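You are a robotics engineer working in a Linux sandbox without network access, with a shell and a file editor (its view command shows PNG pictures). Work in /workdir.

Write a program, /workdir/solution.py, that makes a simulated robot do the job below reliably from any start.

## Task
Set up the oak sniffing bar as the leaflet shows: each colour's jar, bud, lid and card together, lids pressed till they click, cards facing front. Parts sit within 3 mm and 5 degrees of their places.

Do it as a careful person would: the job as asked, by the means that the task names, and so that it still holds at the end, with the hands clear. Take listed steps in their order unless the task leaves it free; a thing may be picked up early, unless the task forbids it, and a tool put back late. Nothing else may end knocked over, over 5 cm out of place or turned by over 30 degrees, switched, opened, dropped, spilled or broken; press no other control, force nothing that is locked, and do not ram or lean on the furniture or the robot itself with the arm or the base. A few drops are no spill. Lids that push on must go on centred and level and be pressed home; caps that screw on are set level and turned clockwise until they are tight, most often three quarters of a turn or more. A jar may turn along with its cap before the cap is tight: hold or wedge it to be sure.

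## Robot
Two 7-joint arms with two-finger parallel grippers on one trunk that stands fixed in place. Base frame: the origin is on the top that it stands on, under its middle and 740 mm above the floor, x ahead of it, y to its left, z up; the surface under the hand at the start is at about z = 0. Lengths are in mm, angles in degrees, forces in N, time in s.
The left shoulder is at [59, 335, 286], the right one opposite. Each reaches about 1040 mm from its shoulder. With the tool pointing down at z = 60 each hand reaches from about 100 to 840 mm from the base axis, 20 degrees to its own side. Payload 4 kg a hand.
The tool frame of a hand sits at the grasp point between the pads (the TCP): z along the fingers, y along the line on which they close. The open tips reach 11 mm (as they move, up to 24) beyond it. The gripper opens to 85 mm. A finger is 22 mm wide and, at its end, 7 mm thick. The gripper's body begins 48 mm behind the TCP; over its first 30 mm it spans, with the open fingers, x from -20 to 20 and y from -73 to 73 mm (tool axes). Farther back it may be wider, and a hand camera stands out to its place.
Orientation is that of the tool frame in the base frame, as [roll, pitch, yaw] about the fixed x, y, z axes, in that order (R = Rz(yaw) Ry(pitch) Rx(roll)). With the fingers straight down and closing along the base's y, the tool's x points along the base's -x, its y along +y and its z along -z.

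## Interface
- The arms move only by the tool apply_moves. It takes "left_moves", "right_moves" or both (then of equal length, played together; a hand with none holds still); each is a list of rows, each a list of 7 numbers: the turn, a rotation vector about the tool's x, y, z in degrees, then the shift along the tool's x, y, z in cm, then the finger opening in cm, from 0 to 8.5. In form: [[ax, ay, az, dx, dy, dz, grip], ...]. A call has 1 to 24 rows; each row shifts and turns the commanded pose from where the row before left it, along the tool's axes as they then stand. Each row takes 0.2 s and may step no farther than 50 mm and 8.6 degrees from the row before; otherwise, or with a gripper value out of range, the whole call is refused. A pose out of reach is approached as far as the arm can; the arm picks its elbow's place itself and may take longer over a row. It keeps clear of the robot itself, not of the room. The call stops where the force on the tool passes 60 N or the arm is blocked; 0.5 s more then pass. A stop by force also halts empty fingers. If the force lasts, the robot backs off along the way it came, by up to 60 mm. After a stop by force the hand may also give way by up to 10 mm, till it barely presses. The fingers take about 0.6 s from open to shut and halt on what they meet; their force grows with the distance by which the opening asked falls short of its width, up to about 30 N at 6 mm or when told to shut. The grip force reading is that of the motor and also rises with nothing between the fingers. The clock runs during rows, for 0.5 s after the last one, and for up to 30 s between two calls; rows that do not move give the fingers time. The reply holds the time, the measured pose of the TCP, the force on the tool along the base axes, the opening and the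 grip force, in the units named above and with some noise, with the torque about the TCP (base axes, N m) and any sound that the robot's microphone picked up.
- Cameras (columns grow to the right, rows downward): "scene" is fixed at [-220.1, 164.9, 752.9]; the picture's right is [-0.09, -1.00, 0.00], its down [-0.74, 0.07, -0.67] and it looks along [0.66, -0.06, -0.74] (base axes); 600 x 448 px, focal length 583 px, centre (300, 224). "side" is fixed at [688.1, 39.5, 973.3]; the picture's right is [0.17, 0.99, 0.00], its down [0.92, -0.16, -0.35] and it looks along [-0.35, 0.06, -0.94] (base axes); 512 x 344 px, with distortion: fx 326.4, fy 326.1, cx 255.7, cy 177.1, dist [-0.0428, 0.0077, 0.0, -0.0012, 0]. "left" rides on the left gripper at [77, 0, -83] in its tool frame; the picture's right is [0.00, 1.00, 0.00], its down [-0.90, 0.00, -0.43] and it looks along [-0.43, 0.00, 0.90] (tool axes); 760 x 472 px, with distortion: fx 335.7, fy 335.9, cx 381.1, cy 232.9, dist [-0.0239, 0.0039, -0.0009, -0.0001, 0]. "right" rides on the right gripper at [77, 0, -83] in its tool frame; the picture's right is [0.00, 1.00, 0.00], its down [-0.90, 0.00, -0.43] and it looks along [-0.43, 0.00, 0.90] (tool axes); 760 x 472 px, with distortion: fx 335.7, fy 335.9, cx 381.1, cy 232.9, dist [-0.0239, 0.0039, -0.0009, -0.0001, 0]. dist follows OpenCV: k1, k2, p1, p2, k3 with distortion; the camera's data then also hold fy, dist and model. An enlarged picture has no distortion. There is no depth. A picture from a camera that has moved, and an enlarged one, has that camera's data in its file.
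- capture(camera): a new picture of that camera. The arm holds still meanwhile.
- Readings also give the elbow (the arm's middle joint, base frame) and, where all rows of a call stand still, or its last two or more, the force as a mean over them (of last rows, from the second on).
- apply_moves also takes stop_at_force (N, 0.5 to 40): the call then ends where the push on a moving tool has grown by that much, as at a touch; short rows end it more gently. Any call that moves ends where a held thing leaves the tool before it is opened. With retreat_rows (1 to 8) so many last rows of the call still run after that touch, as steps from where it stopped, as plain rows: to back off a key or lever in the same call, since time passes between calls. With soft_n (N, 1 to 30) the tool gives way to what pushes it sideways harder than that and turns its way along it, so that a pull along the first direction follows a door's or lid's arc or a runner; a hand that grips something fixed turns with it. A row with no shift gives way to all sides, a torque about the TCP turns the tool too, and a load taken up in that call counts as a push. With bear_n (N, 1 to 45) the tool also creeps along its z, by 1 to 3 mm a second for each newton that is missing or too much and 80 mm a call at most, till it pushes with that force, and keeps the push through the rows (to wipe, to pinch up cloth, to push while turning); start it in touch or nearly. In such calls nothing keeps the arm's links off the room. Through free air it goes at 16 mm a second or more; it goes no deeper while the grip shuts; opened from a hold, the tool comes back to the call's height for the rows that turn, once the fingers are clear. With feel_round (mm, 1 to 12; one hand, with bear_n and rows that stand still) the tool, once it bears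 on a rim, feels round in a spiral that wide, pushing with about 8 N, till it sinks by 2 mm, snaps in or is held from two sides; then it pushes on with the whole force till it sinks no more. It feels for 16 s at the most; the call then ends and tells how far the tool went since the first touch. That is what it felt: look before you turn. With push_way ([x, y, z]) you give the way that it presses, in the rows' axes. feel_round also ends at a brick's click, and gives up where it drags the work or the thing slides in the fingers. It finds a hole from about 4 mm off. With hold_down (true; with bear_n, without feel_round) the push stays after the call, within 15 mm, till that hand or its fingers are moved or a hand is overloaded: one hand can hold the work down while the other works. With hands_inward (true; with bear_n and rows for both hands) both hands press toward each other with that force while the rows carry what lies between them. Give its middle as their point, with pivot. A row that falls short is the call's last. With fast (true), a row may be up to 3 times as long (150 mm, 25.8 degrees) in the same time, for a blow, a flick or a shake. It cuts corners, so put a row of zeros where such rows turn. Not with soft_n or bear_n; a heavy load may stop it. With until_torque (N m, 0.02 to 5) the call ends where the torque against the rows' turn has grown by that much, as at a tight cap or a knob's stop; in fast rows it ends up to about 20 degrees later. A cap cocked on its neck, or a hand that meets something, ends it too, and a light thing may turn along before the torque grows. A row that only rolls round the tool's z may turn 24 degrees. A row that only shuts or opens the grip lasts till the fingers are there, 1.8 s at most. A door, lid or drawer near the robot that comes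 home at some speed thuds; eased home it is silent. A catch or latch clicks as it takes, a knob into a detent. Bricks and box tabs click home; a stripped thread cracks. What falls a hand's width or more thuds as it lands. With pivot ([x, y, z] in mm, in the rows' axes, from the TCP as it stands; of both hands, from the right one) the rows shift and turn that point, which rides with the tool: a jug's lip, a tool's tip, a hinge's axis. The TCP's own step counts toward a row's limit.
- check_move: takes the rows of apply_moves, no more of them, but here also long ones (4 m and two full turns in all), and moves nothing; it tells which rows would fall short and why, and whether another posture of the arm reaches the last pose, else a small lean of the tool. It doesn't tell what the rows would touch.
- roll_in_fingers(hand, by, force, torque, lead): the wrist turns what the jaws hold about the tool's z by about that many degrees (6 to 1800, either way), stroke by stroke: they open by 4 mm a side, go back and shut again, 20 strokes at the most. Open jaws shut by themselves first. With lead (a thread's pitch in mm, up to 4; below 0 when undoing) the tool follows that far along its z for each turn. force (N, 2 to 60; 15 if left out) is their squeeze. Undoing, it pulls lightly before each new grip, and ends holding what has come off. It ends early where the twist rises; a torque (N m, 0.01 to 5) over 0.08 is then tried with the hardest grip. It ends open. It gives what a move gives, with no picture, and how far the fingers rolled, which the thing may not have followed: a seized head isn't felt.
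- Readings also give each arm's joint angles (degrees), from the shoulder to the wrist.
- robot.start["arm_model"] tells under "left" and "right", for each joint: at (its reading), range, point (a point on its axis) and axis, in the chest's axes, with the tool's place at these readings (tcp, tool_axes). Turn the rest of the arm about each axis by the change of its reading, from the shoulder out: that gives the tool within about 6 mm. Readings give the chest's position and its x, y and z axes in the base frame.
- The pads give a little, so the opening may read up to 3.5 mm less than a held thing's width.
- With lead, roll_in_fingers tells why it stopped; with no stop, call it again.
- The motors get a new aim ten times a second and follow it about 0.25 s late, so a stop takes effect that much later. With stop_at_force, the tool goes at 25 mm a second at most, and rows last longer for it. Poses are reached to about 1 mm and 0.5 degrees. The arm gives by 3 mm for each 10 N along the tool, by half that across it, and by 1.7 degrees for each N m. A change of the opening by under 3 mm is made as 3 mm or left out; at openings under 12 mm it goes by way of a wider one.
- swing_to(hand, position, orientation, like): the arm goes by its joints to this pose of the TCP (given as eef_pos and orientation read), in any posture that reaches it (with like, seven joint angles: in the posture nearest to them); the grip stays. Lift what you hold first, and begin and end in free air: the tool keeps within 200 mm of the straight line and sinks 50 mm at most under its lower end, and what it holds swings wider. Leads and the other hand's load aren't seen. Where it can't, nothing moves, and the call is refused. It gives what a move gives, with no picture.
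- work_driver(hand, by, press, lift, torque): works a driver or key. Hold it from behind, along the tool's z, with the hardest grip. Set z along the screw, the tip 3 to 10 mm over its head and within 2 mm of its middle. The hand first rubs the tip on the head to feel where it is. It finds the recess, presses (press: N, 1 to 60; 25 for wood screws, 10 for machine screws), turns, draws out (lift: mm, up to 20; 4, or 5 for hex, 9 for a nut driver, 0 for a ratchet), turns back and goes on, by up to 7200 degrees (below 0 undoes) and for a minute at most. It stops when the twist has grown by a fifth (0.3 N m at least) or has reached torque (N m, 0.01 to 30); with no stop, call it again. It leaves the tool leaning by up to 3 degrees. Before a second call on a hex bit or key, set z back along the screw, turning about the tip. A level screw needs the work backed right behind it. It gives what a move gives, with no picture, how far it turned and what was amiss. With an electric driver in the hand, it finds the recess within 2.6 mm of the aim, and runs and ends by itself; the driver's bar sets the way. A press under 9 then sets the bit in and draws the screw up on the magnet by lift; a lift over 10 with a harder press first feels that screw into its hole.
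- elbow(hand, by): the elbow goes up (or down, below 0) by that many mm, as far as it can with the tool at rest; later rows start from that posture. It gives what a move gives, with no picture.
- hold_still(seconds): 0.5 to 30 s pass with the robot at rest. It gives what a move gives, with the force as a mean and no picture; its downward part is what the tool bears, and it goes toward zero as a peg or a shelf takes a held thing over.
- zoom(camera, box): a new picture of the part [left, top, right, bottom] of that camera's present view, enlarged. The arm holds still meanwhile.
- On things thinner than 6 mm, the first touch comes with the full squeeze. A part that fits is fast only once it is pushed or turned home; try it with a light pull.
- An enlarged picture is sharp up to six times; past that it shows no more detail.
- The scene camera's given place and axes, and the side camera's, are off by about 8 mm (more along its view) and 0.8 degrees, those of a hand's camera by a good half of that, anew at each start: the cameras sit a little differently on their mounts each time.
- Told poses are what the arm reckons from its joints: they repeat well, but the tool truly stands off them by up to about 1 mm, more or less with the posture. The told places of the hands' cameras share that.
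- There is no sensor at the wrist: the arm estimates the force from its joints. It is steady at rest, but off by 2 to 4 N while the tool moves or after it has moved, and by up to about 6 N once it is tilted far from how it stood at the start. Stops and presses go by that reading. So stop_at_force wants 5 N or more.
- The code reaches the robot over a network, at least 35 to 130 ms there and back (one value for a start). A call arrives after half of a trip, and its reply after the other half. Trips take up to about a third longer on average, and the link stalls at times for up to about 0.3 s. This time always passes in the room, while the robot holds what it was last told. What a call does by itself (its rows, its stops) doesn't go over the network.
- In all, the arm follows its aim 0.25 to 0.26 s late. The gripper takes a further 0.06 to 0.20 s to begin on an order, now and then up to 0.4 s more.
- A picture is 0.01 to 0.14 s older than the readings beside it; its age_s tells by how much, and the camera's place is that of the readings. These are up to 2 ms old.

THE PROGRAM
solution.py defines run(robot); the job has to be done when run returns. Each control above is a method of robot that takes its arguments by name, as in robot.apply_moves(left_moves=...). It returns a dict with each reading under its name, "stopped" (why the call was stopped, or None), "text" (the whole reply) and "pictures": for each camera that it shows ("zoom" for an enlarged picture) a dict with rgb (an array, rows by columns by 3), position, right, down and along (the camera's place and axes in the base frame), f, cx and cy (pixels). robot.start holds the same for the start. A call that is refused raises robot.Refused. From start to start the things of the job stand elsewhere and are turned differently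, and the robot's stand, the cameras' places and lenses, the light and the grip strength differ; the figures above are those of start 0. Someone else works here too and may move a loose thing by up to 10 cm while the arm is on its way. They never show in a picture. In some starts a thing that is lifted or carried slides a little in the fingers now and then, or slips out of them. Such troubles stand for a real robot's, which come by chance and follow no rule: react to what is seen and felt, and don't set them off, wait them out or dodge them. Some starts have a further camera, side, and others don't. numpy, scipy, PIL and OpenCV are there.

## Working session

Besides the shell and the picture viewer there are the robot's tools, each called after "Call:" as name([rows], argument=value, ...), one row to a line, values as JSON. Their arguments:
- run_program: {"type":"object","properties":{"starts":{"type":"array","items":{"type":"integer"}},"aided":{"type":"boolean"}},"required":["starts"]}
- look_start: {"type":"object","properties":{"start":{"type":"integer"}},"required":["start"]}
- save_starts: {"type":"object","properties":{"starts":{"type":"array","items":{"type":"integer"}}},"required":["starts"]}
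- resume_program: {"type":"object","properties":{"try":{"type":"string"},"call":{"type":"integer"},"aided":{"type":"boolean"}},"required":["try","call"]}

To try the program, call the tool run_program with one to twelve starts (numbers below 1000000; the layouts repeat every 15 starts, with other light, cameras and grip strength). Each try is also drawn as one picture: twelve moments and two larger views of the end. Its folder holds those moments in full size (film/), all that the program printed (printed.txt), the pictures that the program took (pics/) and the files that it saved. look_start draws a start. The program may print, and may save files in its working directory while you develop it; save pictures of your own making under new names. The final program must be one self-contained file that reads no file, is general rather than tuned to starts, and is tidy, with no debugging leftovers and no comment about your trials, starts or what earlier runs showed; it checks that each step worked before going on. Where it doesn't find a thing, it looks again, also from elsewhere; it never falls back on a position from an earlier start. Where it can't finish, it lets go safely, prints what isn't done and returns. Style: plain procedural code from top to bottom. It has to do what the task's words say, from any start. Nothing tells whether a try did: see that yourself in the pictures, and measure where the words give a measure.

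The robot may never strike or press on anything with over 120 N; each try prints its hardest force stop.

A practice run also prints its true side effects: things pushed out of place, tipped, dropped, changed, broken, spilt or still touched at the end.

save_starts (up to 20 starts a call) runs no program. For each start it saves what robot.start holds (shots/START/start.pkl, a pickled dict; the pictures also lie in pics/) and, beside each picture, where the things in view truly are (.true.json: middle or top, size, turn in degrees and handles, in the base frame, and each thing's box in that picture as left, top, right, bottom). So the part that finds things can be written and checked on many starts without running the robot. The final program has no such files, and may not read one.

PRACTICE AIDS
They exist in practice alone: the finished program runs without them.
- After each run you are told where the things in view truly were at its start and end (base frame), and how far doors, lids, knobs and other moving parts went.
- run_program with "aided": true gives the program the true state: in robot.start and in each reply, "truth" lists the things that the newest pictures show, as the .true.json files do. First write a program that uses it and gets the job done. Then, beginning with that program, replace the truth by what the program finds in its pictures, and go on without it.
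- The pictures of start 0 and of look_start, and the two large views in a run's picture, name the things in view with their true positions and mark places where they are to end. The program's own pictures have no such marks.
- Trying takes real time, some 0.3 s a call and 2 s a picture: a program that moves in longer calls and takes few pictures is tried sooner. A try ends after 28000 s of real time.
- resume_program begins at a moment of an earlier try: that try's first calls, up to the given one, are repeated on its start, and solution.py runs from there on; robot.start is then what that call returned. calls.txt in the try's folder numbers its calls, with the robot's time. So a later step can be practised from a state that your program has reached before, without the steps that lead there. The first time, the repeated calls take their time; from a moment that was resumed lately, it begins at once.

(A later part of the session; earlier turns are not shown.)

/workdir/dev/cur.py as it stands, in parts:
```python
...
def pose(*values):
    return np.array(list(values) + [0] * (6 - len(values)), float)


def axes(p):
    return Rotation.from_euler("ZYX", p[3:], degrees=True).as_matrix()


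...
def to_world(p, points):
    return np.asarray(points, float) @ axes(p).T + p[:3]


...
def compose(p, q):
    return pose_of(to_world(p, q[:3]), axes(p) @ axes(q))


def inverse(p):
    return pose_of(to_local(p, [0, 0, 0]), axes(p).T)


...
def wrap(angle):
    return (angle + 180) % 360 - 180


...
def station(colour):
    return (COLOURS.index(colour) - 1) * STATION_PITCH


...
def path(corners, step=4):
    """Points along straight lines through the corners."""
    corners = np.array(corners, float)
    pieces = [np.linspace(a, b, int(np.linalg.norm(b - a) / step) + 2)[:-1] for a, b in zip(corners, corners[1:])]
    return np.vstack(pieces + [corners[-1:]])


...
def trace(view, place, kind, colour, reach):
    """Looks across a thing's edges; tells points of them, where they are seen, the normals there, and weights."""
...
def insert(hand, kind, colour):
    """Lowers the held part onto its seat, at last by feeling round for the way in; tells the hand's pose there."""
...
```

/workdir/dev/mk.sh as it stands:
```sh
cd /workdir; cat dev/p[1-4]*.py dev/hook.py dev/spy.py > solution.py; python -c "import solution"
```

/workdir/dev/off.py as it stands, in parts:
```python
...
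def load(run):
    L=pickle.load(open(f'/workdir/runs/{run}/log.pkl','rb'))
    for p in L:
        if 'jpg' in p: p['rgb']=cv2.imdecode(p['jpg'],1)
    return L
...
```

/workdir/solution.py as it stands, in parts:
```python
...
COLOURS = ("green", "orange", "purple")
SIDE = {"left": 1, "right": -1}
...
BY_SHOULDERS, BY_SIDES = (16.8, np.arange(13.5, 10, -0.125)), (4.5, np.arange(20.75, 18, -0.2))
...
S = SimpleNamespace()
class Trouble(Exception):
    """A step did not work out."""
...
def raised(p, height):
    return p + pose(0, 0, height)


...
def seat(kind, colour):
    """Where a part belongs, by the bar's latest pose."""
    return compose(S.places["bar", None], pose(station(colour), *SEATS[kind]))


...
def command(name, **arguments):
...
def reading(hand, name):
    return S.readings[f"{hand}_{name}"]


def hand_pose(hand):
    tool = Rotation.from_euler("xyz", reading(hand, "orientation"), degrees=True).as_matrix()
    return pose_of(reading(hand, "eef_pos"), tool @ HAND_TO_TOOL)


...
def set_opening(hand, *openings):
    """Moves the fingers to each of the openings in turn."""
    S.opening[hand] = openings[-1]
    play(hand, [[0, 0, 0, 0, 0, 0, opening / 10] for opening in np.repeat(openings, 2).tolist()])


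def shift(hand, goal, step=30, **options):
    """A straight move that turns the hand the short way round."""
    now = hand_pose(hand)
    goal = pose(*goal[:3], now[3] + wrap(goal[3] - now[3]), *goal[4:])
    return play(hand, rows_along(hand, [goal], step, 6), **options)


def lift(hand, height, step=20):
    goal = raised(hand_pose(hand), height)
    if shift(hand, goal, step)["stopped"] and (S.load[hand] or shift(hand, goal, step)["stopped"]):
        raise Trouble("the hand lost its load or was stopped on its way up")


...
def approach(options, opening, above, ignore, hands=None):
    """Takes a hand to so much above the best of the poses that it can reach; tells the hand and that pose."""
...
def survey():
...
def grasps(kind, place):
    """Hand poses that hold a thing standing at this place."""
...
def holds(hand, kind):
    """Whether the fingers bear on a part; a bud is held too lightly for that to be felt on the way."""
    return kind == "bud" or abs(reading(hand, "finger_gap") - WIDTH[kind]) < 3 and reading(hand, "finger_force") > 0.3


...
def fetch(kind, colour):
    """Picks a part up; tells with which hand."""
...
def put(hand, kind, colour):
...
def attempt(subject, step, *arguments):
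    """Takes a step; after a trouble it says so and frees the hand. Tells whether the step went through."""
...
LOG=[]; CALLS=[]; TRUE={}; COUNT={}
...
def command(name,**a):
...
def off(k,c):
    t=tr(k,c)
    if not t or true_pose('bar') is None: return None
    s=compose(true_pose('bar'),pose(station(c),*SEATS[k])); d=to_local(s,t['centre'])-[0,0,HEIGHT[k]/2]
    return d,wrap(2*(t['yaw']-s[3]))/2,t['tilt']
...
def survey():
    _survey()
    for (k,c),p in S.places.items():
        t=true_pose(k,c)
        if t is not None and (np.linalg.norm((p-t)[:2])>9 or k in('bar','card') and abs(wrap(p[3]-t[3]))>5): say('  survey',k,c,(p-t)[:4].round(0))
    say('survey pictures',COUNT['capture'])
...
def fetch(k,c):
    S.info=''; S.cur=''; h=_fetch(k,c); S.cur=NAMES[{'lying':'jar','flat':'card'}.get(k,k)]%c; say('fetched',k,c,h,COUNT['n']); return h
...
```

```bash
cd /workdir; grep -a "^card" runs/118_start13/said.txt; sed -n '1070,1125p' runs/118_start13/trace.txt | cut -c1-190; python3 - <<'E'
import pickle,cv2,numpy as np
L=pickle.load(open('/workdir/runs/118_start13/log.pkl','rb'))
A=[cv2.imdecode(p['jpg'],1) for p in L if p['n']>1070][:6]
a=[A[2],A[5]]
L=pickle.load(open('/workdir/runs/118_start1/log.pkl','rb'))
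B=[p for p in L if p['n']>965 and 'hand' in p]
B.sort(key=lambda p:np.hypot(*(p['hand'][:2]-(660,-141))))
b=[cv2.imdecode(p['jpg'],1) for p in (B[0],B[1])]
cv2.imwrite('/workdir/dev/m118.png',np.vstack([np.hstack(a),np.hstack(b)])[...,::-1])
E
```

```text
card green 1099 9.0 0,4,-1 y0 t5
card green 1112 8.8 0,4,-1 y0 t5
card green 1124 8.8 0,4,-1 y0 t5
card green 1135 -8.5 1,-4,-1 y0 t5
card green 1146 8.8 0,4,-1 y0 t5
card green 1157 9.0 0,4,-1 y0 t5
card green 1172 -8.8 1,-4,-1 y0 t5
card green 1183 8.8 0,4,-1 y0 t5
card green 1194 -8.8 -0,-3,-1 y0 t5
card green 1208 8.8 -0,5,-1 y0 t5
card green 1220 8.8 0,4,-1 y0 t5
card green 1232 8.8 0,4,-1 y0 t5
card green 1244 8.8 0,4,-1 y0 t5
card green 1255 8.8 0,4,-1 y0 t5
card green 1267 8.8 0,4,-1 y0 t5
card green 1282 -8.5 1,-4,-1 y0 t5
1070 follow<park<take_over<take_over l [ 379.    36.9  418.8 -179.7    0.1   45. ] gap 2.9/34.3 ask 0.0 F[-0.1, -1.8, -2.0] q[13, 2, 0, 100, -46, 71, 0]   
1071 approach<carry<put<set_up l [ 379.    36.9  418.8 -179.7    0.1   45. ] gap 2.9/34.3 ask 0.0 F[-0.1, -1.8, -2.0] q[13, 2, 0, 100, -46, 71, 0]   every row is in reach
1072 follow<approach<carry<put l [260.9  49.1 181.7 133.8   0.5   0.1] gap 2.9/33.8 ask 0.0 F[0.6, -3.4, -0.4] q[43, 14, -13, 115, 4, 49, -12]   
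1073 look<aim<insert<put l [260.9  49.1 181.7 133.8   0.5   0.1] gap 2.9/33.8 ask 0.0 F[0.6, -3.4, -0.4] q[43, 14, -13, 115, 4, 49, -12]   
1074 shift<settle<aim<insert l [258.2  51.7 147.7 133.8   0.5   0.1] gap 2.9/33.8 ask 0.0 F[0.9, -2.2, -0.6] q[44, 18, -12, 119, 5, 42, -14]   
1075 shift<settle<aim<insert l [259.5  51.4 146.3 133.3   0.5   0.1] gap 2.9/33.8 ask 0.0 F[0.7, -2.4, -0.6] q[44, 18, -12, 119, 5, 42, -13]   
1076 shift<settle<aim<insert l [258.5  50.6 147.5 133.9   0.5   0.1] gap 2.9/34.1 ask 0.0 F[0.5, -2.3, -1.4] q[44, 18, -12, 119, 5, 42, -14]   
1077 shift<settle<aim<insert l [259.9  51.1 146.4 133.8   0.5   0.1] gap 2.9/33.0 ask 0.0 F[0.3, -2.2, -0.4] q[44, 18, -12, 119, 5, 42, -14]   
1078 shift<settle<aim<insert l [258.6  51.4 147.5 133.4   0.3  -0.3] gap 2.9/33.5 ask 0.0 F[0.5, -1.1, -1.8] q[44, 18, -12, 119, 6, 43, -14]   
1079 look<aim<insert<put l [258.6  51.4 147.5 133.4   0.3  -0.3] gap 2.9/33.5 ask 0.0 F[0.5, -1.1, -1.8] q[44, 18, -12, 119, 6, 43, -14]   
1080 shift<settle<aim<insert l [258.5  51.6 145.8 133.9   0.    0.4] gap 2.9/33.8 ask 0.0 F[0.2, -1.3, -0.4] q[43, 18, -12, 119, 5, 42, -13]   
1081 shift<settle<aim<insert l [259.   50.4 147.1 133.9   0.5   0.1] gap 2.9/34.2 ask 0.0 F[0.1, -1.3, -0.8] q[44, 18, -12, 119, 5, 42, -14]   
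1082 shift<settle<aim<insert l [259.4  51.6 146.9 133.9   0.5   0.1] gap 2.9/33.8 ask 0.0 F[0.3, -1.6, -0.4] q[44, 18, -12, 119, 5, 42, -14]   
1083 shift<settle<aim<insert l [257.9  50.7 147.  133.9   0.5   0.1] gap 2.9/34.0 ask 0.0 F[0.5, -1.5, -1.0] q[44, 18, -12, 119, 5, 42, -14]   
1084 shift<settle<aim<insert l [260.   51.2 146.9 134.3   0.1   0.4] gap 2.9/33.3 ask 0.0 F[0.3, -1.8, -0.8] q[43, 18, -12, 119, 5, 43, -13]   
1085 look<aim<insert<put l [260.   51.2 146.9 134.3   0.1   0.4] gap 2.9/33.3 ask 0.0 F[0.3, -1.8, -0.8] q[43, 18, -12, 119, 5, 43, -13]   
1086 shift<settle<aim<insert l [258.6  51.5 146.8 133.8   0.5   0.1] gap 2.9/33.8 ask 0.0 F[1.7, -1.8, -1.1] q[44, 18, -12, 119, 5, 42, -14]   
1087 look<aim<insert<put l [258.6  51.5 146.8 133.8   0.5   0.1] gap 2.9/33.8 ask 0.0 F[1.7, -1.8, -1.1] q[44, 18, -12, 119, 5, 42, -14]   
1088 shift<lower<lower<insert l [258.9  50.9 126.8 133.8   0.4   0.1] gap 2.9/33.6 ask 0.0 F[-0.7, -1.6, -0.8] q[44, 20, -12, 120, 6, 38, -15] stopped in row 8 (left hand): the force on the 
1089 shift<let_go_of_card<put<set_up l [260.   53.2 129.7 133.8   0.4   1.2] gap 2.9/33.5 ask 0.0 F[0.7, -1.5, -1.6] q[42, 20, -12, 121, 5, 38, -12]   
1090 shift<let_go_of_card<put<set_up l [260.4  52.5 126.8 133.8   0.4   1.2] gap 2.9/34.1 ask 0.0 F[-0.3, -0.4, -0.1] q[43, 20, -12, 121, 5, 38, -12]   
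1091 set_opening<let_go_of_card<put<set_up l [260.4  52.6 126.8 133.8   0.4   1.2] gap 2.9/14.4 ask 1.9 F[-0.4, -0.6, -0.8] q[43, 20, -12, 121, 5, 38, -12]   
1092 shift<let_go_of_card<put<set_up l [260.4  52.5 126.8 133.8   0.4   1.1] gap 2.9/14.6 ask 1.9 F[-0.5, -0.5, 0.6] q[43, 20, -12, 121, 5, 38, -12]   
1093 set_opening<let_go_of_card<put<set_up l [260.2  52.7 125.8 133.8   0.4   1.2] gap 30.0/0.0 ask 30.0 F[-0.3, -0.5, -0.7] q[43, 20, -12, 121, 5, 38, -13]   
1094 shift<lift<put<set_up l [261.   52.9 186.7 133.8   0.5   1.2] gap 30.0/0.1 ask 30.0 F[-0.2, -1.0, -1.5] q[41, 13, -14, 115, 3, 50, -10]   
1095 look<set_up<attempt<_run l [261.   52.9 186.7 133.8   0.5   1.2] gap 30.0/0.1 ask 30.0 F[-0.2, -1.0, -1.5] q[41, 13, -14, 115, 3, 50, -10]   
1096 approach<straighten<set_up<attempt l [261.   52.9 186.7 133.8   0.5   1.2] gap 30.0/0.1 ask 30.0 F[-0.2, -1.0, -1.5] q[41, 13, -14, 115, 3, 50, -10]   every row is in reach
1097 follow<approach<straighten<set_up l [258.3  50.9 171.7 133.8   0.3   0. ] gap 30.0/0.0 ask 30.0 F[1.0, -1.2, -1.1] q[43, 15, -13, 116, 5, 47, -13]   
1098 shift<straighten<set_up<attempt l [244.8  37.6 166.8 133.6   0.    0.2] gap 30.0/0.1 ask 30.0 F[2.1, -1.0, -2.1] q[45, 16, -14, 116, 5, 47, -16]   
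1099 look<straighten<set_up<attempt l [244.8  37.6 166.8 133.6   0.    0.2] gap 30.0/0.1 ask 30.0 F[2.1, -1.0, -2.1] q[45, 16, -14, 116, 5, 47, -16]   
1100 shift<settle<straighten<set_up l [258.6  50.5 161.5 133.6   0.    0.3] gap 30.0/0.1 ask 30.0 F[-1.0, -4.1, -1.5] q[43, 16, -13, 117, 5, 46, -13]   
1101 shift<settle<straighten<set_up l [258.1  49.3 161.6 133.5   0.2  -0.5] gap 30.0/0.1 ask 30.0 F[-1.3, -3.3, -1.7] q[44, 16, -13, 117, 6, 46, -14]   
1102 shift<settle<straighten<set_up l [258.4  50.4 162.6 133.9   0.1   0.1] gap 30.0/0.0 ask 30.0 F[-0.8, -3.0, -1.9] q[43, 16, -13, 117, 5, 46, -14]   
1103 shift<lower<lower<straighten l [258.3  50.3 126.3 133.9   0.   -0. ] gap 30.0/0.0 ask 30.0 F[0.1, -1.6, -1.8] q[44, 21, -12, 120, 7, 39, -15]   
1104 set_opening<straighten<set_up<attempt l [258.5  50.4 126.5 133.8   0.   -0.1] gap 2.9/33.5 ask 0.0 F[0.9, -1.1, -1.7] q[44, 21, -12, 120, 7, 39, -16]   
1105 shift<let_go_of_card<straighten<set_up l [260.1  51.8 129.7 133.8   0.1   0.9] gap 2.9/33.4 ask 0.0 F[-0.1, -1.1, -2.1] q[42, 20, -13, 120, 6, 39, -13]   
1106 shift<let_go_of_card<straighten<set_up l [260.2  51.8 126.5 133.8   0.1   1. ] gap 2.9/33.6 ask 0.0 F[0.0, -0.6, -0.9] q[42, 21, -13, 120, 6, 38, -13]   
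1107 set_opening<let_go_of_card<straighten<set_up l [260.2  51.8 126.5 133.8   0.1   0.9] gap 2.9/14.4 ask 1.9 F[0.0, -0.9, -1.3] q[42, 21, -13, 120, 6, 38, -13]   
1108 shift<let_go_of_card<straighten<set_up l [260.2  51.8 126.5 133.8   0.1   0.9] gap 2.9/15.1 ask 1.9 F[-0.4, -0.4, 0.8] q[42, 21, -13, 120, 6, 38, -13]   
1109 set_opening<let_go_of_card<straighten<set_up l [260.2  51.8 126.5 133.8   0.1   0.9] gap 30.0/0.1 ask 30.0 F[-0.1, -0.9, -1.4] q[42, 21, -13, 120, 6, 38, -13]   
1110 shift<lift<straighten<set_up l [260.3  52.  166.5 133.8   0.1   1. ] gap 30.0/0.0 ask 30.0 F[0.0, -1.0, -2.1] q[41, 16, -14, 117, 4, 46, -12]   
1111 shift<straighten<set_up<attempt l [245.   37.7 165.5 133.4  -0.1  -0.2] gap 30.0/0.0 ask 30.0 F[1.7, 0.0, -1.5] q[45, 17, -14, 116, 6, 47, -17]   
1112 look<straighten<set_up<attempt l [245.   37.7 165.5 133.4  -0.1  -0.2] gap 30.0/0.0 ask 30.0 F[1.7, 0.0, -1.5] q[45, 17, -14, 116, 6, 47, -17]   
1113 shift<settle<straighten<set_up l [258.4  50.5 162.4 133.8   0.2   0.3] gap 30.0/0.1 ask 30.0 F[-0.5, -2.2, -1.6] q[42, 16, -14, 117, 5, 46, -13]   
1114 shift<settle<straighten<set_up l [258.1  50.3 162.2 133.8   0.1   0.2] gap 30.0/0.1 ask 30.0 F[-0.5, -2.2, -1.5] q[42, 16, -14, 117, 5, 46, -14]   
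1115 shift<lower<lower<straighten l [258.   50.2 126.6 133.7  -0.1  -0.2] gap 30.0/0.1 ask 30.0 F[0.4, -1.6, -0.5] q[44, 21, -13, 120, 7, 39, -16]   
1116 set_opening<straighten<set_up<attempt l [258.2  50.3 126.7 133.7  -0.1  -0.3] gap 2.9/33.6 ask 0.0 F[0.7, -1.2, -0.6] q[44, 21, -13, 120, 7, 39, -16]   
1117 shift<let_go_of_card<straighten<set_up l [260.3  51.9 129.5 133.6  -0.3   1.1] gap 2.9/34.1 ask 0.0 F[-0.7, -0.8, -1.5] q[42, 20, -14, 120, 6, 39, -13]   
1118 shift<let_go_of_card<straighten<set_up l [260.9  52.4 127.  133.7  -0.1   1.3] gap 2.9/34.1 ask 0.0 F[-1.8, -0.3, -1.3] q[41, 21, -14, 120, 6, 39, -13]   
1119 set_opening<let_go_of_card<straighten<set_up l [260.6  52.3 126.9 133.6   0.1   1.1] gap 2.9/13.6 ask 1.9 F[-1.1, 0.0, -1.6] q[41, 20, -14, 120, 6, 38, -13]   
1120 shift<let_go_of_card<straighten<set_up l [260.9  52.  127.  133.6   0.1   1. ] gap 2.9/14.5 ask 1.9 F[-1.6, 1.2, 1.5] q[42, 20, -14, 120, 6, 38, -13]   
1121 set_opening<let_go_of_card<straighten<set_up l [261.   51.9 127.  133.6   0.    1. ] gap 30.0/0.0 ask 30.0 F[0.9, -2.0, -2.0] q[42, 21, -14, 120, 6, 39, -13]   
1122 shift<lift<straighten<set_up l [260.6  52.  166.5 133.6   0.5   0.7] gap 30.0/0.1 ask 30.0 F[1.3, -2.0, -2.3] q[41, 16, -15, 117, 4, 46, -12]   
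1123 shift<straighten<set_up<attempt l [245.4  37.7 166.9 133.6   0.2   0.2] gap 30.0/0.0 ask 30.0 F[2.8, -1.5, -2.4] q[44, 16, -15, 116, 5, 47, -17]   
1124 look<straighten<set_up<attempt l [245.4  37.7 166.9 133.6   0.2   0.2] gap 30.0/0.0 ask 30.0 F[2.8, -1.5, -2.4] q[44, 16, -15, 116, 5, 47, -17]   
1125 shift<settle<straighten<set_up l [258.6  50.4 161.6 133.6   0.2   0.3] gap 30.0/0.1 ask 30.0 F[-0.4, -1.7, -0.8] q[42, 16, -14, 117, 5, 45, -13]   
```

View /workdir/dev/m118.png

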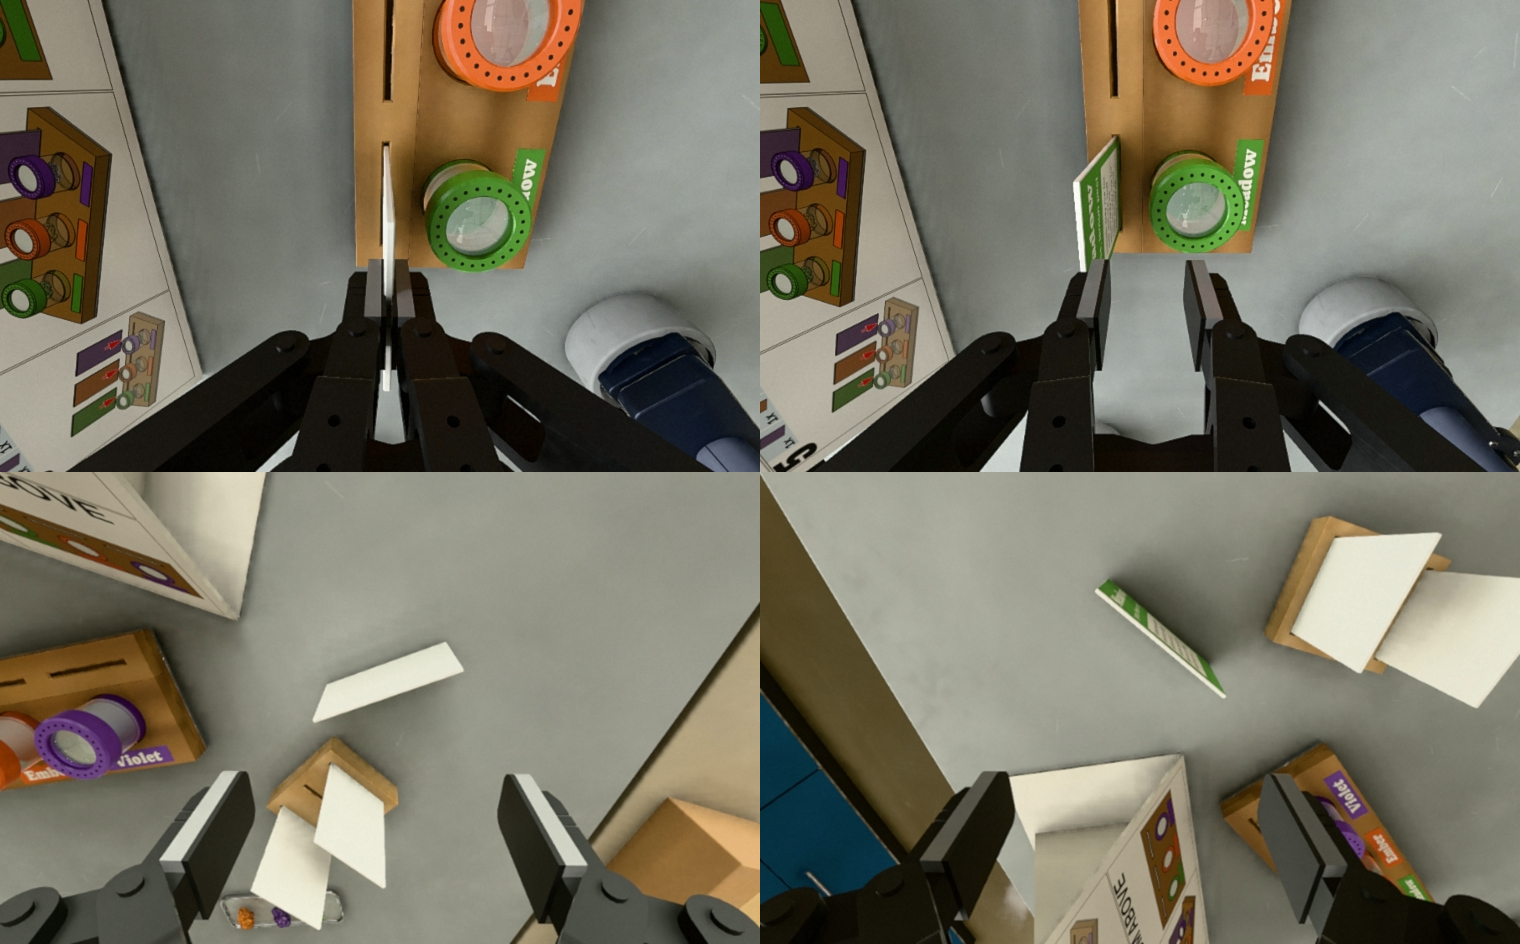

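```bash
cd /workdir; for d in $(ls -d runs/* | tail -150); do l=$(grep -aE '^[gop]+-?[0-9]* ?([gop]+-?[0-9]* ?)*$' $d/printed.txt 2>/dev/null | tail -1); s=${d##*start}; [ -n "$l" ] && echo "$((s%15)) ${d#runs/} $l"; done | sort -n -s -k1,1 | awk '{printf "%s | ", $0; if (NR%3==0) print ""}'; echo; head -5 runs/113_start148/calls.txt | cut -c1-200
```

```text
0 102_start105 g3 oooo4 p3 g3 o4  | 0 102_start90 gg4 o2 p2 g4 o2  | 0 104_start105 gggg2 o3 p2 g3 o2  | 
0 111_start105 g2 o4 pppp2 g2 o4  | 1 100_start76 g3 oo3 pp4 g3 o3  | 2 095_start62 ggggg3 oo4 p2 g3 o3  | 
2 100_start77 g0 oooo2 pppp2 g0 o2  | 3 095_start63 g3 oo4 pppp3 g4 oooo2 p3 g4  | 3 100_start78 gg3 oooooo3 p3 g3 o3  | 
3 104_start78 g2 o2 p2 g2 o2  | 3 111_start78 g3 o3 p2 g3 o2  | 4 100_start79 g2 o-2 pp3 g3 o-2  | 
5 100_start80 g2 o2 p3 g2 o2  | 5 102_start110 g2 o2 pp3 g3 o2  | 5 102_start125 ggggg2 o2 pp3 g2 o2  | 
5 102_start95 g3 ooooo3 p2 g3 o4  | 5 111_start110 g3 o2 p2 g2 o2  | 5 111_start125 g3 o2 p3 g3 o2  | 
5 118_start5 g3  | 6 082_start51 gggg-0 p3  | 6 095_start66 gggggg4 o2 pppp3 g4 o2  | 
6 100_start81 g3 o2 pp4 g3 o2  | 7 100_start82 g4 o2 p2 g4 o2  | 8 083_start53 g3 p2  | 
8 095_start68 ooo3 pp2 gg2 o4 p2  | 8 100_start83 ggggg3 oo3 p2 g3 o3  | 8 118_start8 g3  | 
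9 100_start84 gggg3 oooo4 pppp3 g3 o4  | 10 102_start100 g3 o2 p3 g2 o2  | 10 102_start85 g2 oo3 p2 g2 o4  | 
10 104_start100 ggg4 o2 p2 g4 o2  | 10 111_start100 g3 ooo3 p4 g3 o3  | 10 111_start85 gg4 oo3 ppp3 g4 o3  | 
12 100_start72 g2 o3 pp4 g3 o3  | 13 100_start73 gggg3 o2 pppp3 g3 o3  | 13 102_start103 gg2 ooo3 ppp2 g2 o4  | 
13 102_start118 g3 oo3 p2 g3 o2  | 13 102_start73 g0 ooo4 p2 g0 o4  | 13 104_start103 gg2 o3 p3 g2 o3  | 
13 111_start103 gg2 o2 p2 g2 o2  | 13 111_start73 gg4 o3 pppp3 g4 o3  | 13 118_start13 gggggggggggggggg | 
14 100_start74 g2 oooo4 p2 g2 o4  | 
1 1.4 s apply_moves
2 2.8 s apply_moves
3 3.6 s apply_moves
4 11.5 s swing_to
5 12.3 s apply_moves
```

```bash
cd /workdir; cat > dev/t39.py <<'E'
import sys,glob,pickle,re; sys.path.insert(0,'/workdir/dev')
from cur import *
np.set_printoptions(suppress=True,precision=2,linewidth=200)
R=[]
for d in sorted(glob.glob('/workdir/runs/*')):
    if int(d.split('/')[-1][:3])<95: continue
    try: T=open(d+'/trace.txt').read().split('\n'); said=open(d+'/said.txt').read().split('\n')
    except: continue
    res=[(int(l.split()[2]),l.split()[1],float(l.split()[3])) for l in said if l.startswith('card ')]
    if not res: continue
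    L={p['n']:p['places'].get(('bar',None)) for p in pickle.load(open(d+'/log.pkl','rb'))}
    def P(l):
        m=re.match(r'(\d+) (\S+) (\w) \[(.*?)\] gap (\S+)/(\S+) ask (\S+) F\[(.*?)\]',l)
        return SimpleNamespace(n=int(m[1]),st=m[2],h=m[3],p=np.array(m[4].split(),float),f=float(m[6]),ask=float(m[7]),F=np.array(m[8].split(','),float))
    C=[P(l) for l in T if re.match(r'\d+ \S+ \w \[',l)]
    for i,c in enumerate(C):
        if c.st.startswith('set_opening<let_go_of_card') and c.ask==30:
            r=[x for x in res if x[0]>c.n]
            if not r: continue
            n,col,o=r[0]; slot=compose(L[n],pose(station(col),42,15))
            e=C[i-1]; loc=compose(inverse(slot),e.p); loc2=compose(inverse(slot),c.p)
            foot=to_world(loc,(0,0,-111.8)); lean=np.degrees(np.arcsin(axes(loc)[1,2]))
            first='<put' in c.st
            R.append((d.split('/')[-1],col[0],c.h,first,o,foot[1],lean,e.p[2]-C[i-5].p[2],c.p[2]-e.p[2],loc2[1]-loc[1],wrap(2*loc[3])/2,e.f,C[i-3].f,e.F[2]-C[i-4].F[2],abs(loc[3])>90))
pickle.dump(R,open('/workdir/dev/t39.pkl','wb'))
names='first o footy lean dz dz_open dy_open yaw feased ffull dFz flip'.split()
A=np.array([r[3:] for r in R],float); ok=np.abs(A[:,1])<4.6
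print(len(A),ok.mean(),'back',(A[:,1]>4.6).mean(),'front',(A[:,1]<-4.6).mean())
for k,nm in enumerate(names):
    if k==1: continue
    o=np.argsort(A[:,k],kind='stable'); print('%8s'%nm,' '.join('%6.2f:%2d%%(f%2d)'%(A[b,k].mean(),100*ok[b].mean(),100*(A[b,1]<-4.6).mean()) for b in np.array_split(o,7)))
for h in 'lr': print(h,ok[[r[2]==h for r in R]].mean(),sum(r[2]==h for r in R))
print(A[[r[0]=='118_start13' for r in R]])
E
python3 dev/t39.py
```

```text
Traceback (most recent call last):
  File "/workdir/dev/t39.py", line 11, in <module>
    L={p['n']:p['places'].get(('bar',None)) for p in pickle.load(open(d+'/log.pkl','rb'))}
                                                                 ~~~~^^^^^^^^^^^^^^^^^^^
FileNotFoundError: [Errno 2] No such file or directory: '/workdir/runs/102_start85/log.pkl'
```

```bash
cd /workdir; sed -i "s/    if not res: continue/    if not res or not glob.glob(d+'\/log.pkl'): continue/" dev/t39.py; python3 dev/t39.py
```

```text
234 0.48717948717948717 back 0.46153846153846156 front 0.05128205128205128
   first   0.00:41%(f 0)   0.00:44%(f 0)   0.00:50%(f 2)   0.42:24%(f18)   1.00:51%(f 6)   1.00:60%(f 0)   1.00:69%(f 9)
   footy  -0.52:44%(f 8)  -0.06:41%(f11)   0.25:61%(f 0)   0.58:54%(f 3)   0.83:63%(f 0)   1.03:39%(f 9)   1.44:36%(f 3)
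    lean   0.74:52%(f11)   0.86:64%(f 8)   0.95:52%(f 0)   1.01:42%(f 6)   1.07:60%(f 3)   1.16:27%(f 6)   1.28:39%(f 0)
      dz  -0.24:50%(f 5)  -0.08:52%(f11)   0.00:58%(f 0)   0.05:57%(f 6)   0.10:51%(f 3)   0.20:39%(f 6)   0.38:30%(f 3)
 dz_open  -1.32:44%(f 2)  -1.11:52%(f 5)  -0.99:52%(f 8)  -0.88:66%(f 6)  -0.41:39%(f 6)  -0.05:36%(f 3)   0.06:48%(f 3)
 dy_open  -0.56:47%(f 8)  -0.16:50%(f 2)  -0.06:55%(f 5)   0.01:45%(f 6)   0.11:69%(f 9)   0.30:51%(f 3)   0.84:21%(f 0)
     yaw  -0.31:58%(f 2)  -0.09:47%(f 2)  -0.02:47%(f 5)   0.02:33%(f 6)   0.07:45%(f 6)   0.13:51%(f 3)   0.37:57%(f 9)
  feased  12.23:47%(f 2)  14.18:50%(f11)  14.96:41%(f11)  15.91:39%(f 0)  17.20:57%(f 0)  18.72:48%(f 6)  21.05:57%(f 3)
   ffull  22.83:52%(f 2)  26.73:55%(f11)  28.82:50%(f 0)  31.19:57%(f 0)  33.26:48%(f 6)  35.76:36%(f 9)  38.32:39%(f 6)
     dFz  -0.23:52%(f 5)   1.01:52%(f 0)   1.68:47%(f 8)   2.27:48%(f 0)   2.76:45%(f 6)   3.31:54%(f 6)   4.83:39%(f 9)
    flip   0.00:38%(f 0)   0.00:41%(f 5)   0.00:58%(f 0)   0.21:48%(f 6)   1.00:54%(f 3)   1.00:57%(f 3)   1.00:42%(f18)
l 0.38 50
r 0.5163043478260869 184
[[ 1.    9.    0.75  1.06  0.   -1.   -0.01  0.14 14.6  34.1   2.2   1.  ]
 [ 0.    8.8   0.77  0.98  0.    0.    0.    0.12 15.1  33.6   2.9   1.  ]
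 [ 0.    8.8   1.3   1.    0.3   0.    0.   -0.06 14.5  34.1   3.    1.  ]
 [ 0.   -8.5  -0.1   0.88 -0.1  -1.    0.07  0.05 14.5  34.1   4.6   1.  ]
 [ 0.    8.8   0.25  1.04 -0.1  -0.1   0.07 -0.07 14.5  33.3   1.2   1.  ]
 [ 0.    9.    0.53  1.2   0.1   0.1   0.   -0.19 14.2  34.    2.4   1.  ]
 [ 0.   -8.8   1.5   1.01  0.1  -1.   -0.14 -0.06 15.2  34.    3.5   1.  ]
 [ 0.    8.8  -0.27  0.96  0.2  -1.2  -0.14  0.03 14.7  33.9   4.2   1.  ]
 [ 0.   -8.8   0.43  1.04 -0.1   0.   -0.76  0.   15.   33.4  -0.2   1.  ]
 [ 0.    8.8   0.83  1.28  0.1  -1.3  -0.36  0.04 14.6  33.7   3.7   1.  ]
 [ 0.    8.8   0.76  0.98  0.3  -1.6   0.57  0.01 13.9  33.5   3.3   1.  ]
 [ 0.    8.8  -0.31  1.3   0.4   0.    0.28 -0.07 14.4  32.9   4.6   1.  ]
 [ 0.    8.8   0.28  0.93  0.   -0.1  -0.    0.04 14.5  33.4   0.9   1.  ]
 [ 0.    8.8   0.48  1.19 -0.1  -0.9  -0.21  0.01 14.9  33.4   2.9   1.  ]
 [ 0.    8.8   1.27  0.99  0.2  -0.1   0.    0.12 14.7  34.    2.4   1.  ]
 [ 0.   -8.5  -0.19  1.05  0.   -1.   -0.08  0.01 14.8  33.7   3.8   1.  ]]
```

```bash
cd /workdir; python3 - <<'E'
import numpy as np,pickle,glob,sys
sys.path.insert(0,'dev')
from cur import *
np.set_printoptions(suppress=True,precision=2,linewidth=200)
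D={k:[] for k in 'jbc'}
for f in ('dev/e112.txt','dev/e113.txt'):
  for line in open(f):
    v=list(map(float,line.split())); s=int(v[0]); bx,by,a=v[1:4]; c,n=np.cos(np.radians(a)),np.sin(np.radians(a))
    for i in range(3):
        w=v[4+8*i:12+8*i]
        for k,x,y,y0 in(('j',w[0],w[1],-8),('b',*w[2:4],-8),('c',*w[5:7],42)):
            D[k].append((c*(x-bx)+n*(y-by)-(i-1)*96,-n*(x-bx)+c*(y-by)-y0))
            if s==138: print(i,k,np.round(D[k][-1],1))
for k in D: A=np.array(D[k]); print(k,A.mean(0),A.std(0))
A=np.array(D['c'])-np.array(D['j']); print('card-jar',A.mean(0),A.std(0))
R=pickle.load(open('dev/t39.pkl','rb')); o=np.array([r[4] for r in R]); print(np.unique(o[np.abs(o)<8],return_counts=True))
# measured top offset against truth
M=[]
for d in sorted(glob.glob('runs/1*/said.txt')):
    for l in open(d):
        if l.startswith('card ') and '?' not in l:
            w=l.split(); M.append((float(w[3]),*map(float,w[4].split(',')),float(w[6][1:])))
M=np.array(M)
for lo,hi in((-3,1),(1,2.1),(2.1,2.6),(2.6,3.1),(3.1,3.6),(3.6,4.6),(4.6,8),(8,10)):
    b=(M[:,0]>lo)&(M[:,0]<=hi); print(lo,hi,b.sum(),M[b].mean(0) if b.any() else '',M[b].std(0) if b.any() else '')
E
grep -l "card" dev/x*.py; sed -n 1,60p dev/x12.py | cut -c1-170 | head -50
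```

```text
0 j [-0.1 -1.9]
0 b [-0.5 -2.8]
0 c [-0.1  0.4]
1 j [ 0.1 -0.9]
1 b [ 1.  -1.4]
1 c [0.  1.4]
2 j [1.1 1.8]
2 b [ 1.1 -0.4]
2 c [0.6 3.2]
j [-0.06  0.37] [0.64 0.74]
b [ 0.01 -0.28] [0.89 0.98]
c [0.06 1.23] [0.55 0.69]
card-jar [0.12 0.86] [0.71 0.71]
(array([-1.8,  0. ,  0.2,  1.8,  2. ,  2.2,  2.5,  2.8,  3. ,  3.2,  3.5,  3.8,  4. ,  4.2,  5.2,  6.8]), array([ 1,  1,  1,  1,  5, 16, 25, 25, 12, 10,  8,  4,  1,  4,  1,  1]))
-3 1 6 [-0.53  0.   -0.33  0.    0.33] [0.9  0.82 0.47 0.   0.47]
1 2.1 9 [1.98 0.11 1.33 0.   1.  ] [0.06 0.74 0.47 0.   0.  ]
2.1 2.6 62 [ 2.41 -0.13  1.15  0.    1.  ] [0.14 0.66 0.64 0.   0.  ]
2.6 3.1 56 [ 2.88 -0.02  1.21  0.    1.02] [0.1  0.61 0.7  0.   0.13]
3.1 3.6 25 [3.36 0.04 1.72 0.   1.64] [0.15 0.6  0.45 0.   0.48]
3.6 4.6 14 [3.96 0.36 2.07 0.   2.  ] [0.17 0.72 0.7  0.   0.  ]
4.6 8 2 [ 6.  -0.5  2.5  0.   3.5] [0.8 0.5 0.5 0.  0.5]
8 10 87 [ 8.77  0.06  4.23 -0.46  5.  ] [0.15 0.61 0.64 0.5  0.  ]
dev/x10.py
dev/x11.py
dev/x22.py
dev/x3.py
dev/x4.py
dev/x5.py
dev/x8.py
dev/x9.py

def _run(robot):
    restore(robot); h=S.active; out={}
    def T():
        for t in robot.capture(camera=h)['truth']:
            if t['name']=='green bud': return pose(*t['centre'],t['yaw']),t['tilt']
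    H=hand_pose(h); t2,a2=T(); home=pose(430,-400,0,H[3]); print(t2,a2)
    for i in range(24):
        height=(8,12,10)[i%3]
        yaw=t2[3]+180*round(wrap(H[3]-t2[3])/180)
        goal=compose(pose(*t2[:2],t2[2]-5,yaw),pose(0,0,finger_reach(21)))
        set_opening(h,31); settle(h,raised(goal,24),across=.4); g=feel_ground(h,goal); G=hand_pose(h)
        shift(h,raised(G,4.5),4); set_opening(h,28,24.8,27.2,24,27.2,23.2,26.4,22.4,26)
        goal=pose(*G[:2],g+height+finger_reach(33),G[3]+90)
        shift(h,raised(G,24)); set_opening(h,42); shift(h,raised(goal,14)); settle(h,raised(goal,14),across=.4); settle(h,goal,across=.5,up=.3)
        set_opening(h,38,35.6,38.8,34.8,38)
        fs=[]
        for a in np.arange(34,29,-.125):
            set_opening(h,a+3.2,a); f=reading(h,'finger_force'); fs.append('%x'%min(15,round(f*5)))
            if f>1.15:
                shift(h,raised(goal,5),3); command('hold_still',seconds=3)
                if reading(h,'finger_force')>.45: break
                fs.append('|'); shift(h,goal,2); set_opening(h,37); settle(h,goal,across=1,up=.3)
        head='a%.1f %s'%(a,''.join(fs))
        lift(h,30); t1,a1=T()
        if t1[2]<t2[2]+15: out.setdefault(height,[]).append(head+' MISS'); t2=t1; continue
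        A=pose(*home[:2],32.5+finger_reach(33),home[3]+90)
        settle(h,A,across=.4,up=.5); command('hold_still',seconds=15); t1,a1=T(); f2=reading(h,'finger_force'); F=hand_pose(h); F[3]-=90
        set_opening(h,a+3.2); lift(h,15); t2,a2=T(); d=to_local(F,t2[:3]); d1=to_local(F,t1[:3])
        out.setdefault(height,[]).append(head+' f%.1f in %.0f,%.0f,z%.0f y%d t%d -> %.0f,%.0f y%d t%d'%(f2,*d1[:2],t1[2],wrap(2*(t1[3]-F[3]))/2,a1,*d[:2],wrap(2*(t2[3]-F[
    for k,v in out.items(): print(k,'\n  '+'\n  '.join(v))
```

```bash
cd /workdir; cat dev/x11.py | cut -c1-200; for d in runs/*; do if [ -f $d/solution.py ] && tail -n 12 $d/solution.py | diff -q - <(tail -n 12 dev/x11.py) >/dev/null; then echo $d; tail -n 12 $d/printed.txt | cut -c1-200; fi; done | head -60
```

```text
def _run(robot):
    restore(robot); h='left'; S.active=h; S.opening[h]=0; S.load[h]='card',pose(0,0,-112,180)
    def q(): return hand_pose(h).round(),[int(x) for x in reading(h,'joint angles')]
    def swing(tag,**k):
        a=dict(hand=h,position=[400,330,430],orientation=[180,0,0],like=[0,10,0,70,0,100,0]); a.update(k)
        try: command('swing_to',**a); print(tag,'ok',*q()); return True
        except Trouble as t: print(tag,'refused'); return False
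    lift(h,10); print(*q())
    if swing('a') or swing('again'): return
    r=command('elbow',hand=h,by=300); print('elbow',*q(),r['text'][:100])
    if swing('after elbow'): return
    w=route(h,pose(400,330,430,180)); print(bool(w))
    if w: follow(h,w); print(*q())
    if swing('after route') or swing('high',position=[400,330,560]): return
runs/081_start51
again refused
elbow [379.  34. 430. 179.  -2.  43.] [130, -6, 112, 96, -37, 72, -8] clock: 894.4
left_eef_pos: [379.2, 34.3, 429.6]
left_orientation: [136.9, 1.9, -0.7]
left_ft_force: 
after elbow refused
True
[ 400.  330.  430. -180.    0.    0.] [121, -4, 119, 81, 4, 96, -2]
after route refused
high refused

4 898.1
```

```bash
cd /workdir; cat > dev/x23.py <<'E'

def _run(robot):
    S.robot, S.readings, S.active, S.clicks, S.bud_grip = robot, robot.start, "right", 0, BY_SHOULDERS
    S.opening, S.load, S.mount = dict.fromkeys(SIDE, 85), dict.fromkeys(SIDE), dict.fromkeys(SIDE, pose())
    S.places, S.portraits, S.searches, S.awkward = {}, {}, Counter(), []
    S.lifted, S.done, S.checked = set(), set(), set()
    rng=np.random.default_rng(int(abs(robot.start['pictures']['scene']['position'][0])*100))
    survey(); D=[]
    def trial(c):
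        h=fetch('card',c); put(h,'card',c); del S.places['card',c]; S.done.add(('card',c))
        hand, grip = approach(grasps("card", seat("card", c)), 30, 45, [("card", c)])
        grasp = compose(inverse(grip), seat("card", c))
        for i in range(28):
            lean,back,ease,dz,up=rng.choice([0,.35,.7,1]),rng.choice([0,.5,1]),rng.choice([0,1.9,2.6]),rng.choice([0,-.4]),rng.choice([0,15])
            slot=seat("card", c); grip = raised(compose(slot, inverse(grasp)),up)
            shift(hand, raised(grip, 35)); shift(hand,grip,10); set_opening(hand,0)
            if not holds(hand,'card'): raise Trouble('lost')
            grip=raised(grip, hand_pose(hand)[2] - grip[2]+dz)
            leaning = compose(compose(slot, pose(0, back, 0, 0, 0, -lean)), compose(inverse(slot), grip))
            shift(hand, raised(leaning, 3), 3); shift(hand, leaning, 1.5)
            if ease: set_opening(hand, ease); shift(hand, raised(leaning, -0.6), 1.5)
            f=reading(hand,'finger_force'); set_opening(hand,30); lift(hand,40)
            command('capture',camera=hand); LOG.pop(); o=off('card',c)
            D.append((lean,back,ease,dz,up,hand=='left',f,o[0][1],o[2]))
    for c in COLOURS: attempt(c,trial,c)
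    pickle.dump(D,open('cards.pkl','wb')); print(''.join('.' if d[-1]<3 else 'x' for d in D))
E
sh dev/mk.sh; cat dev/x23.py >> solution.py; python3 -c "import solution"
```

```text
(no output)
```

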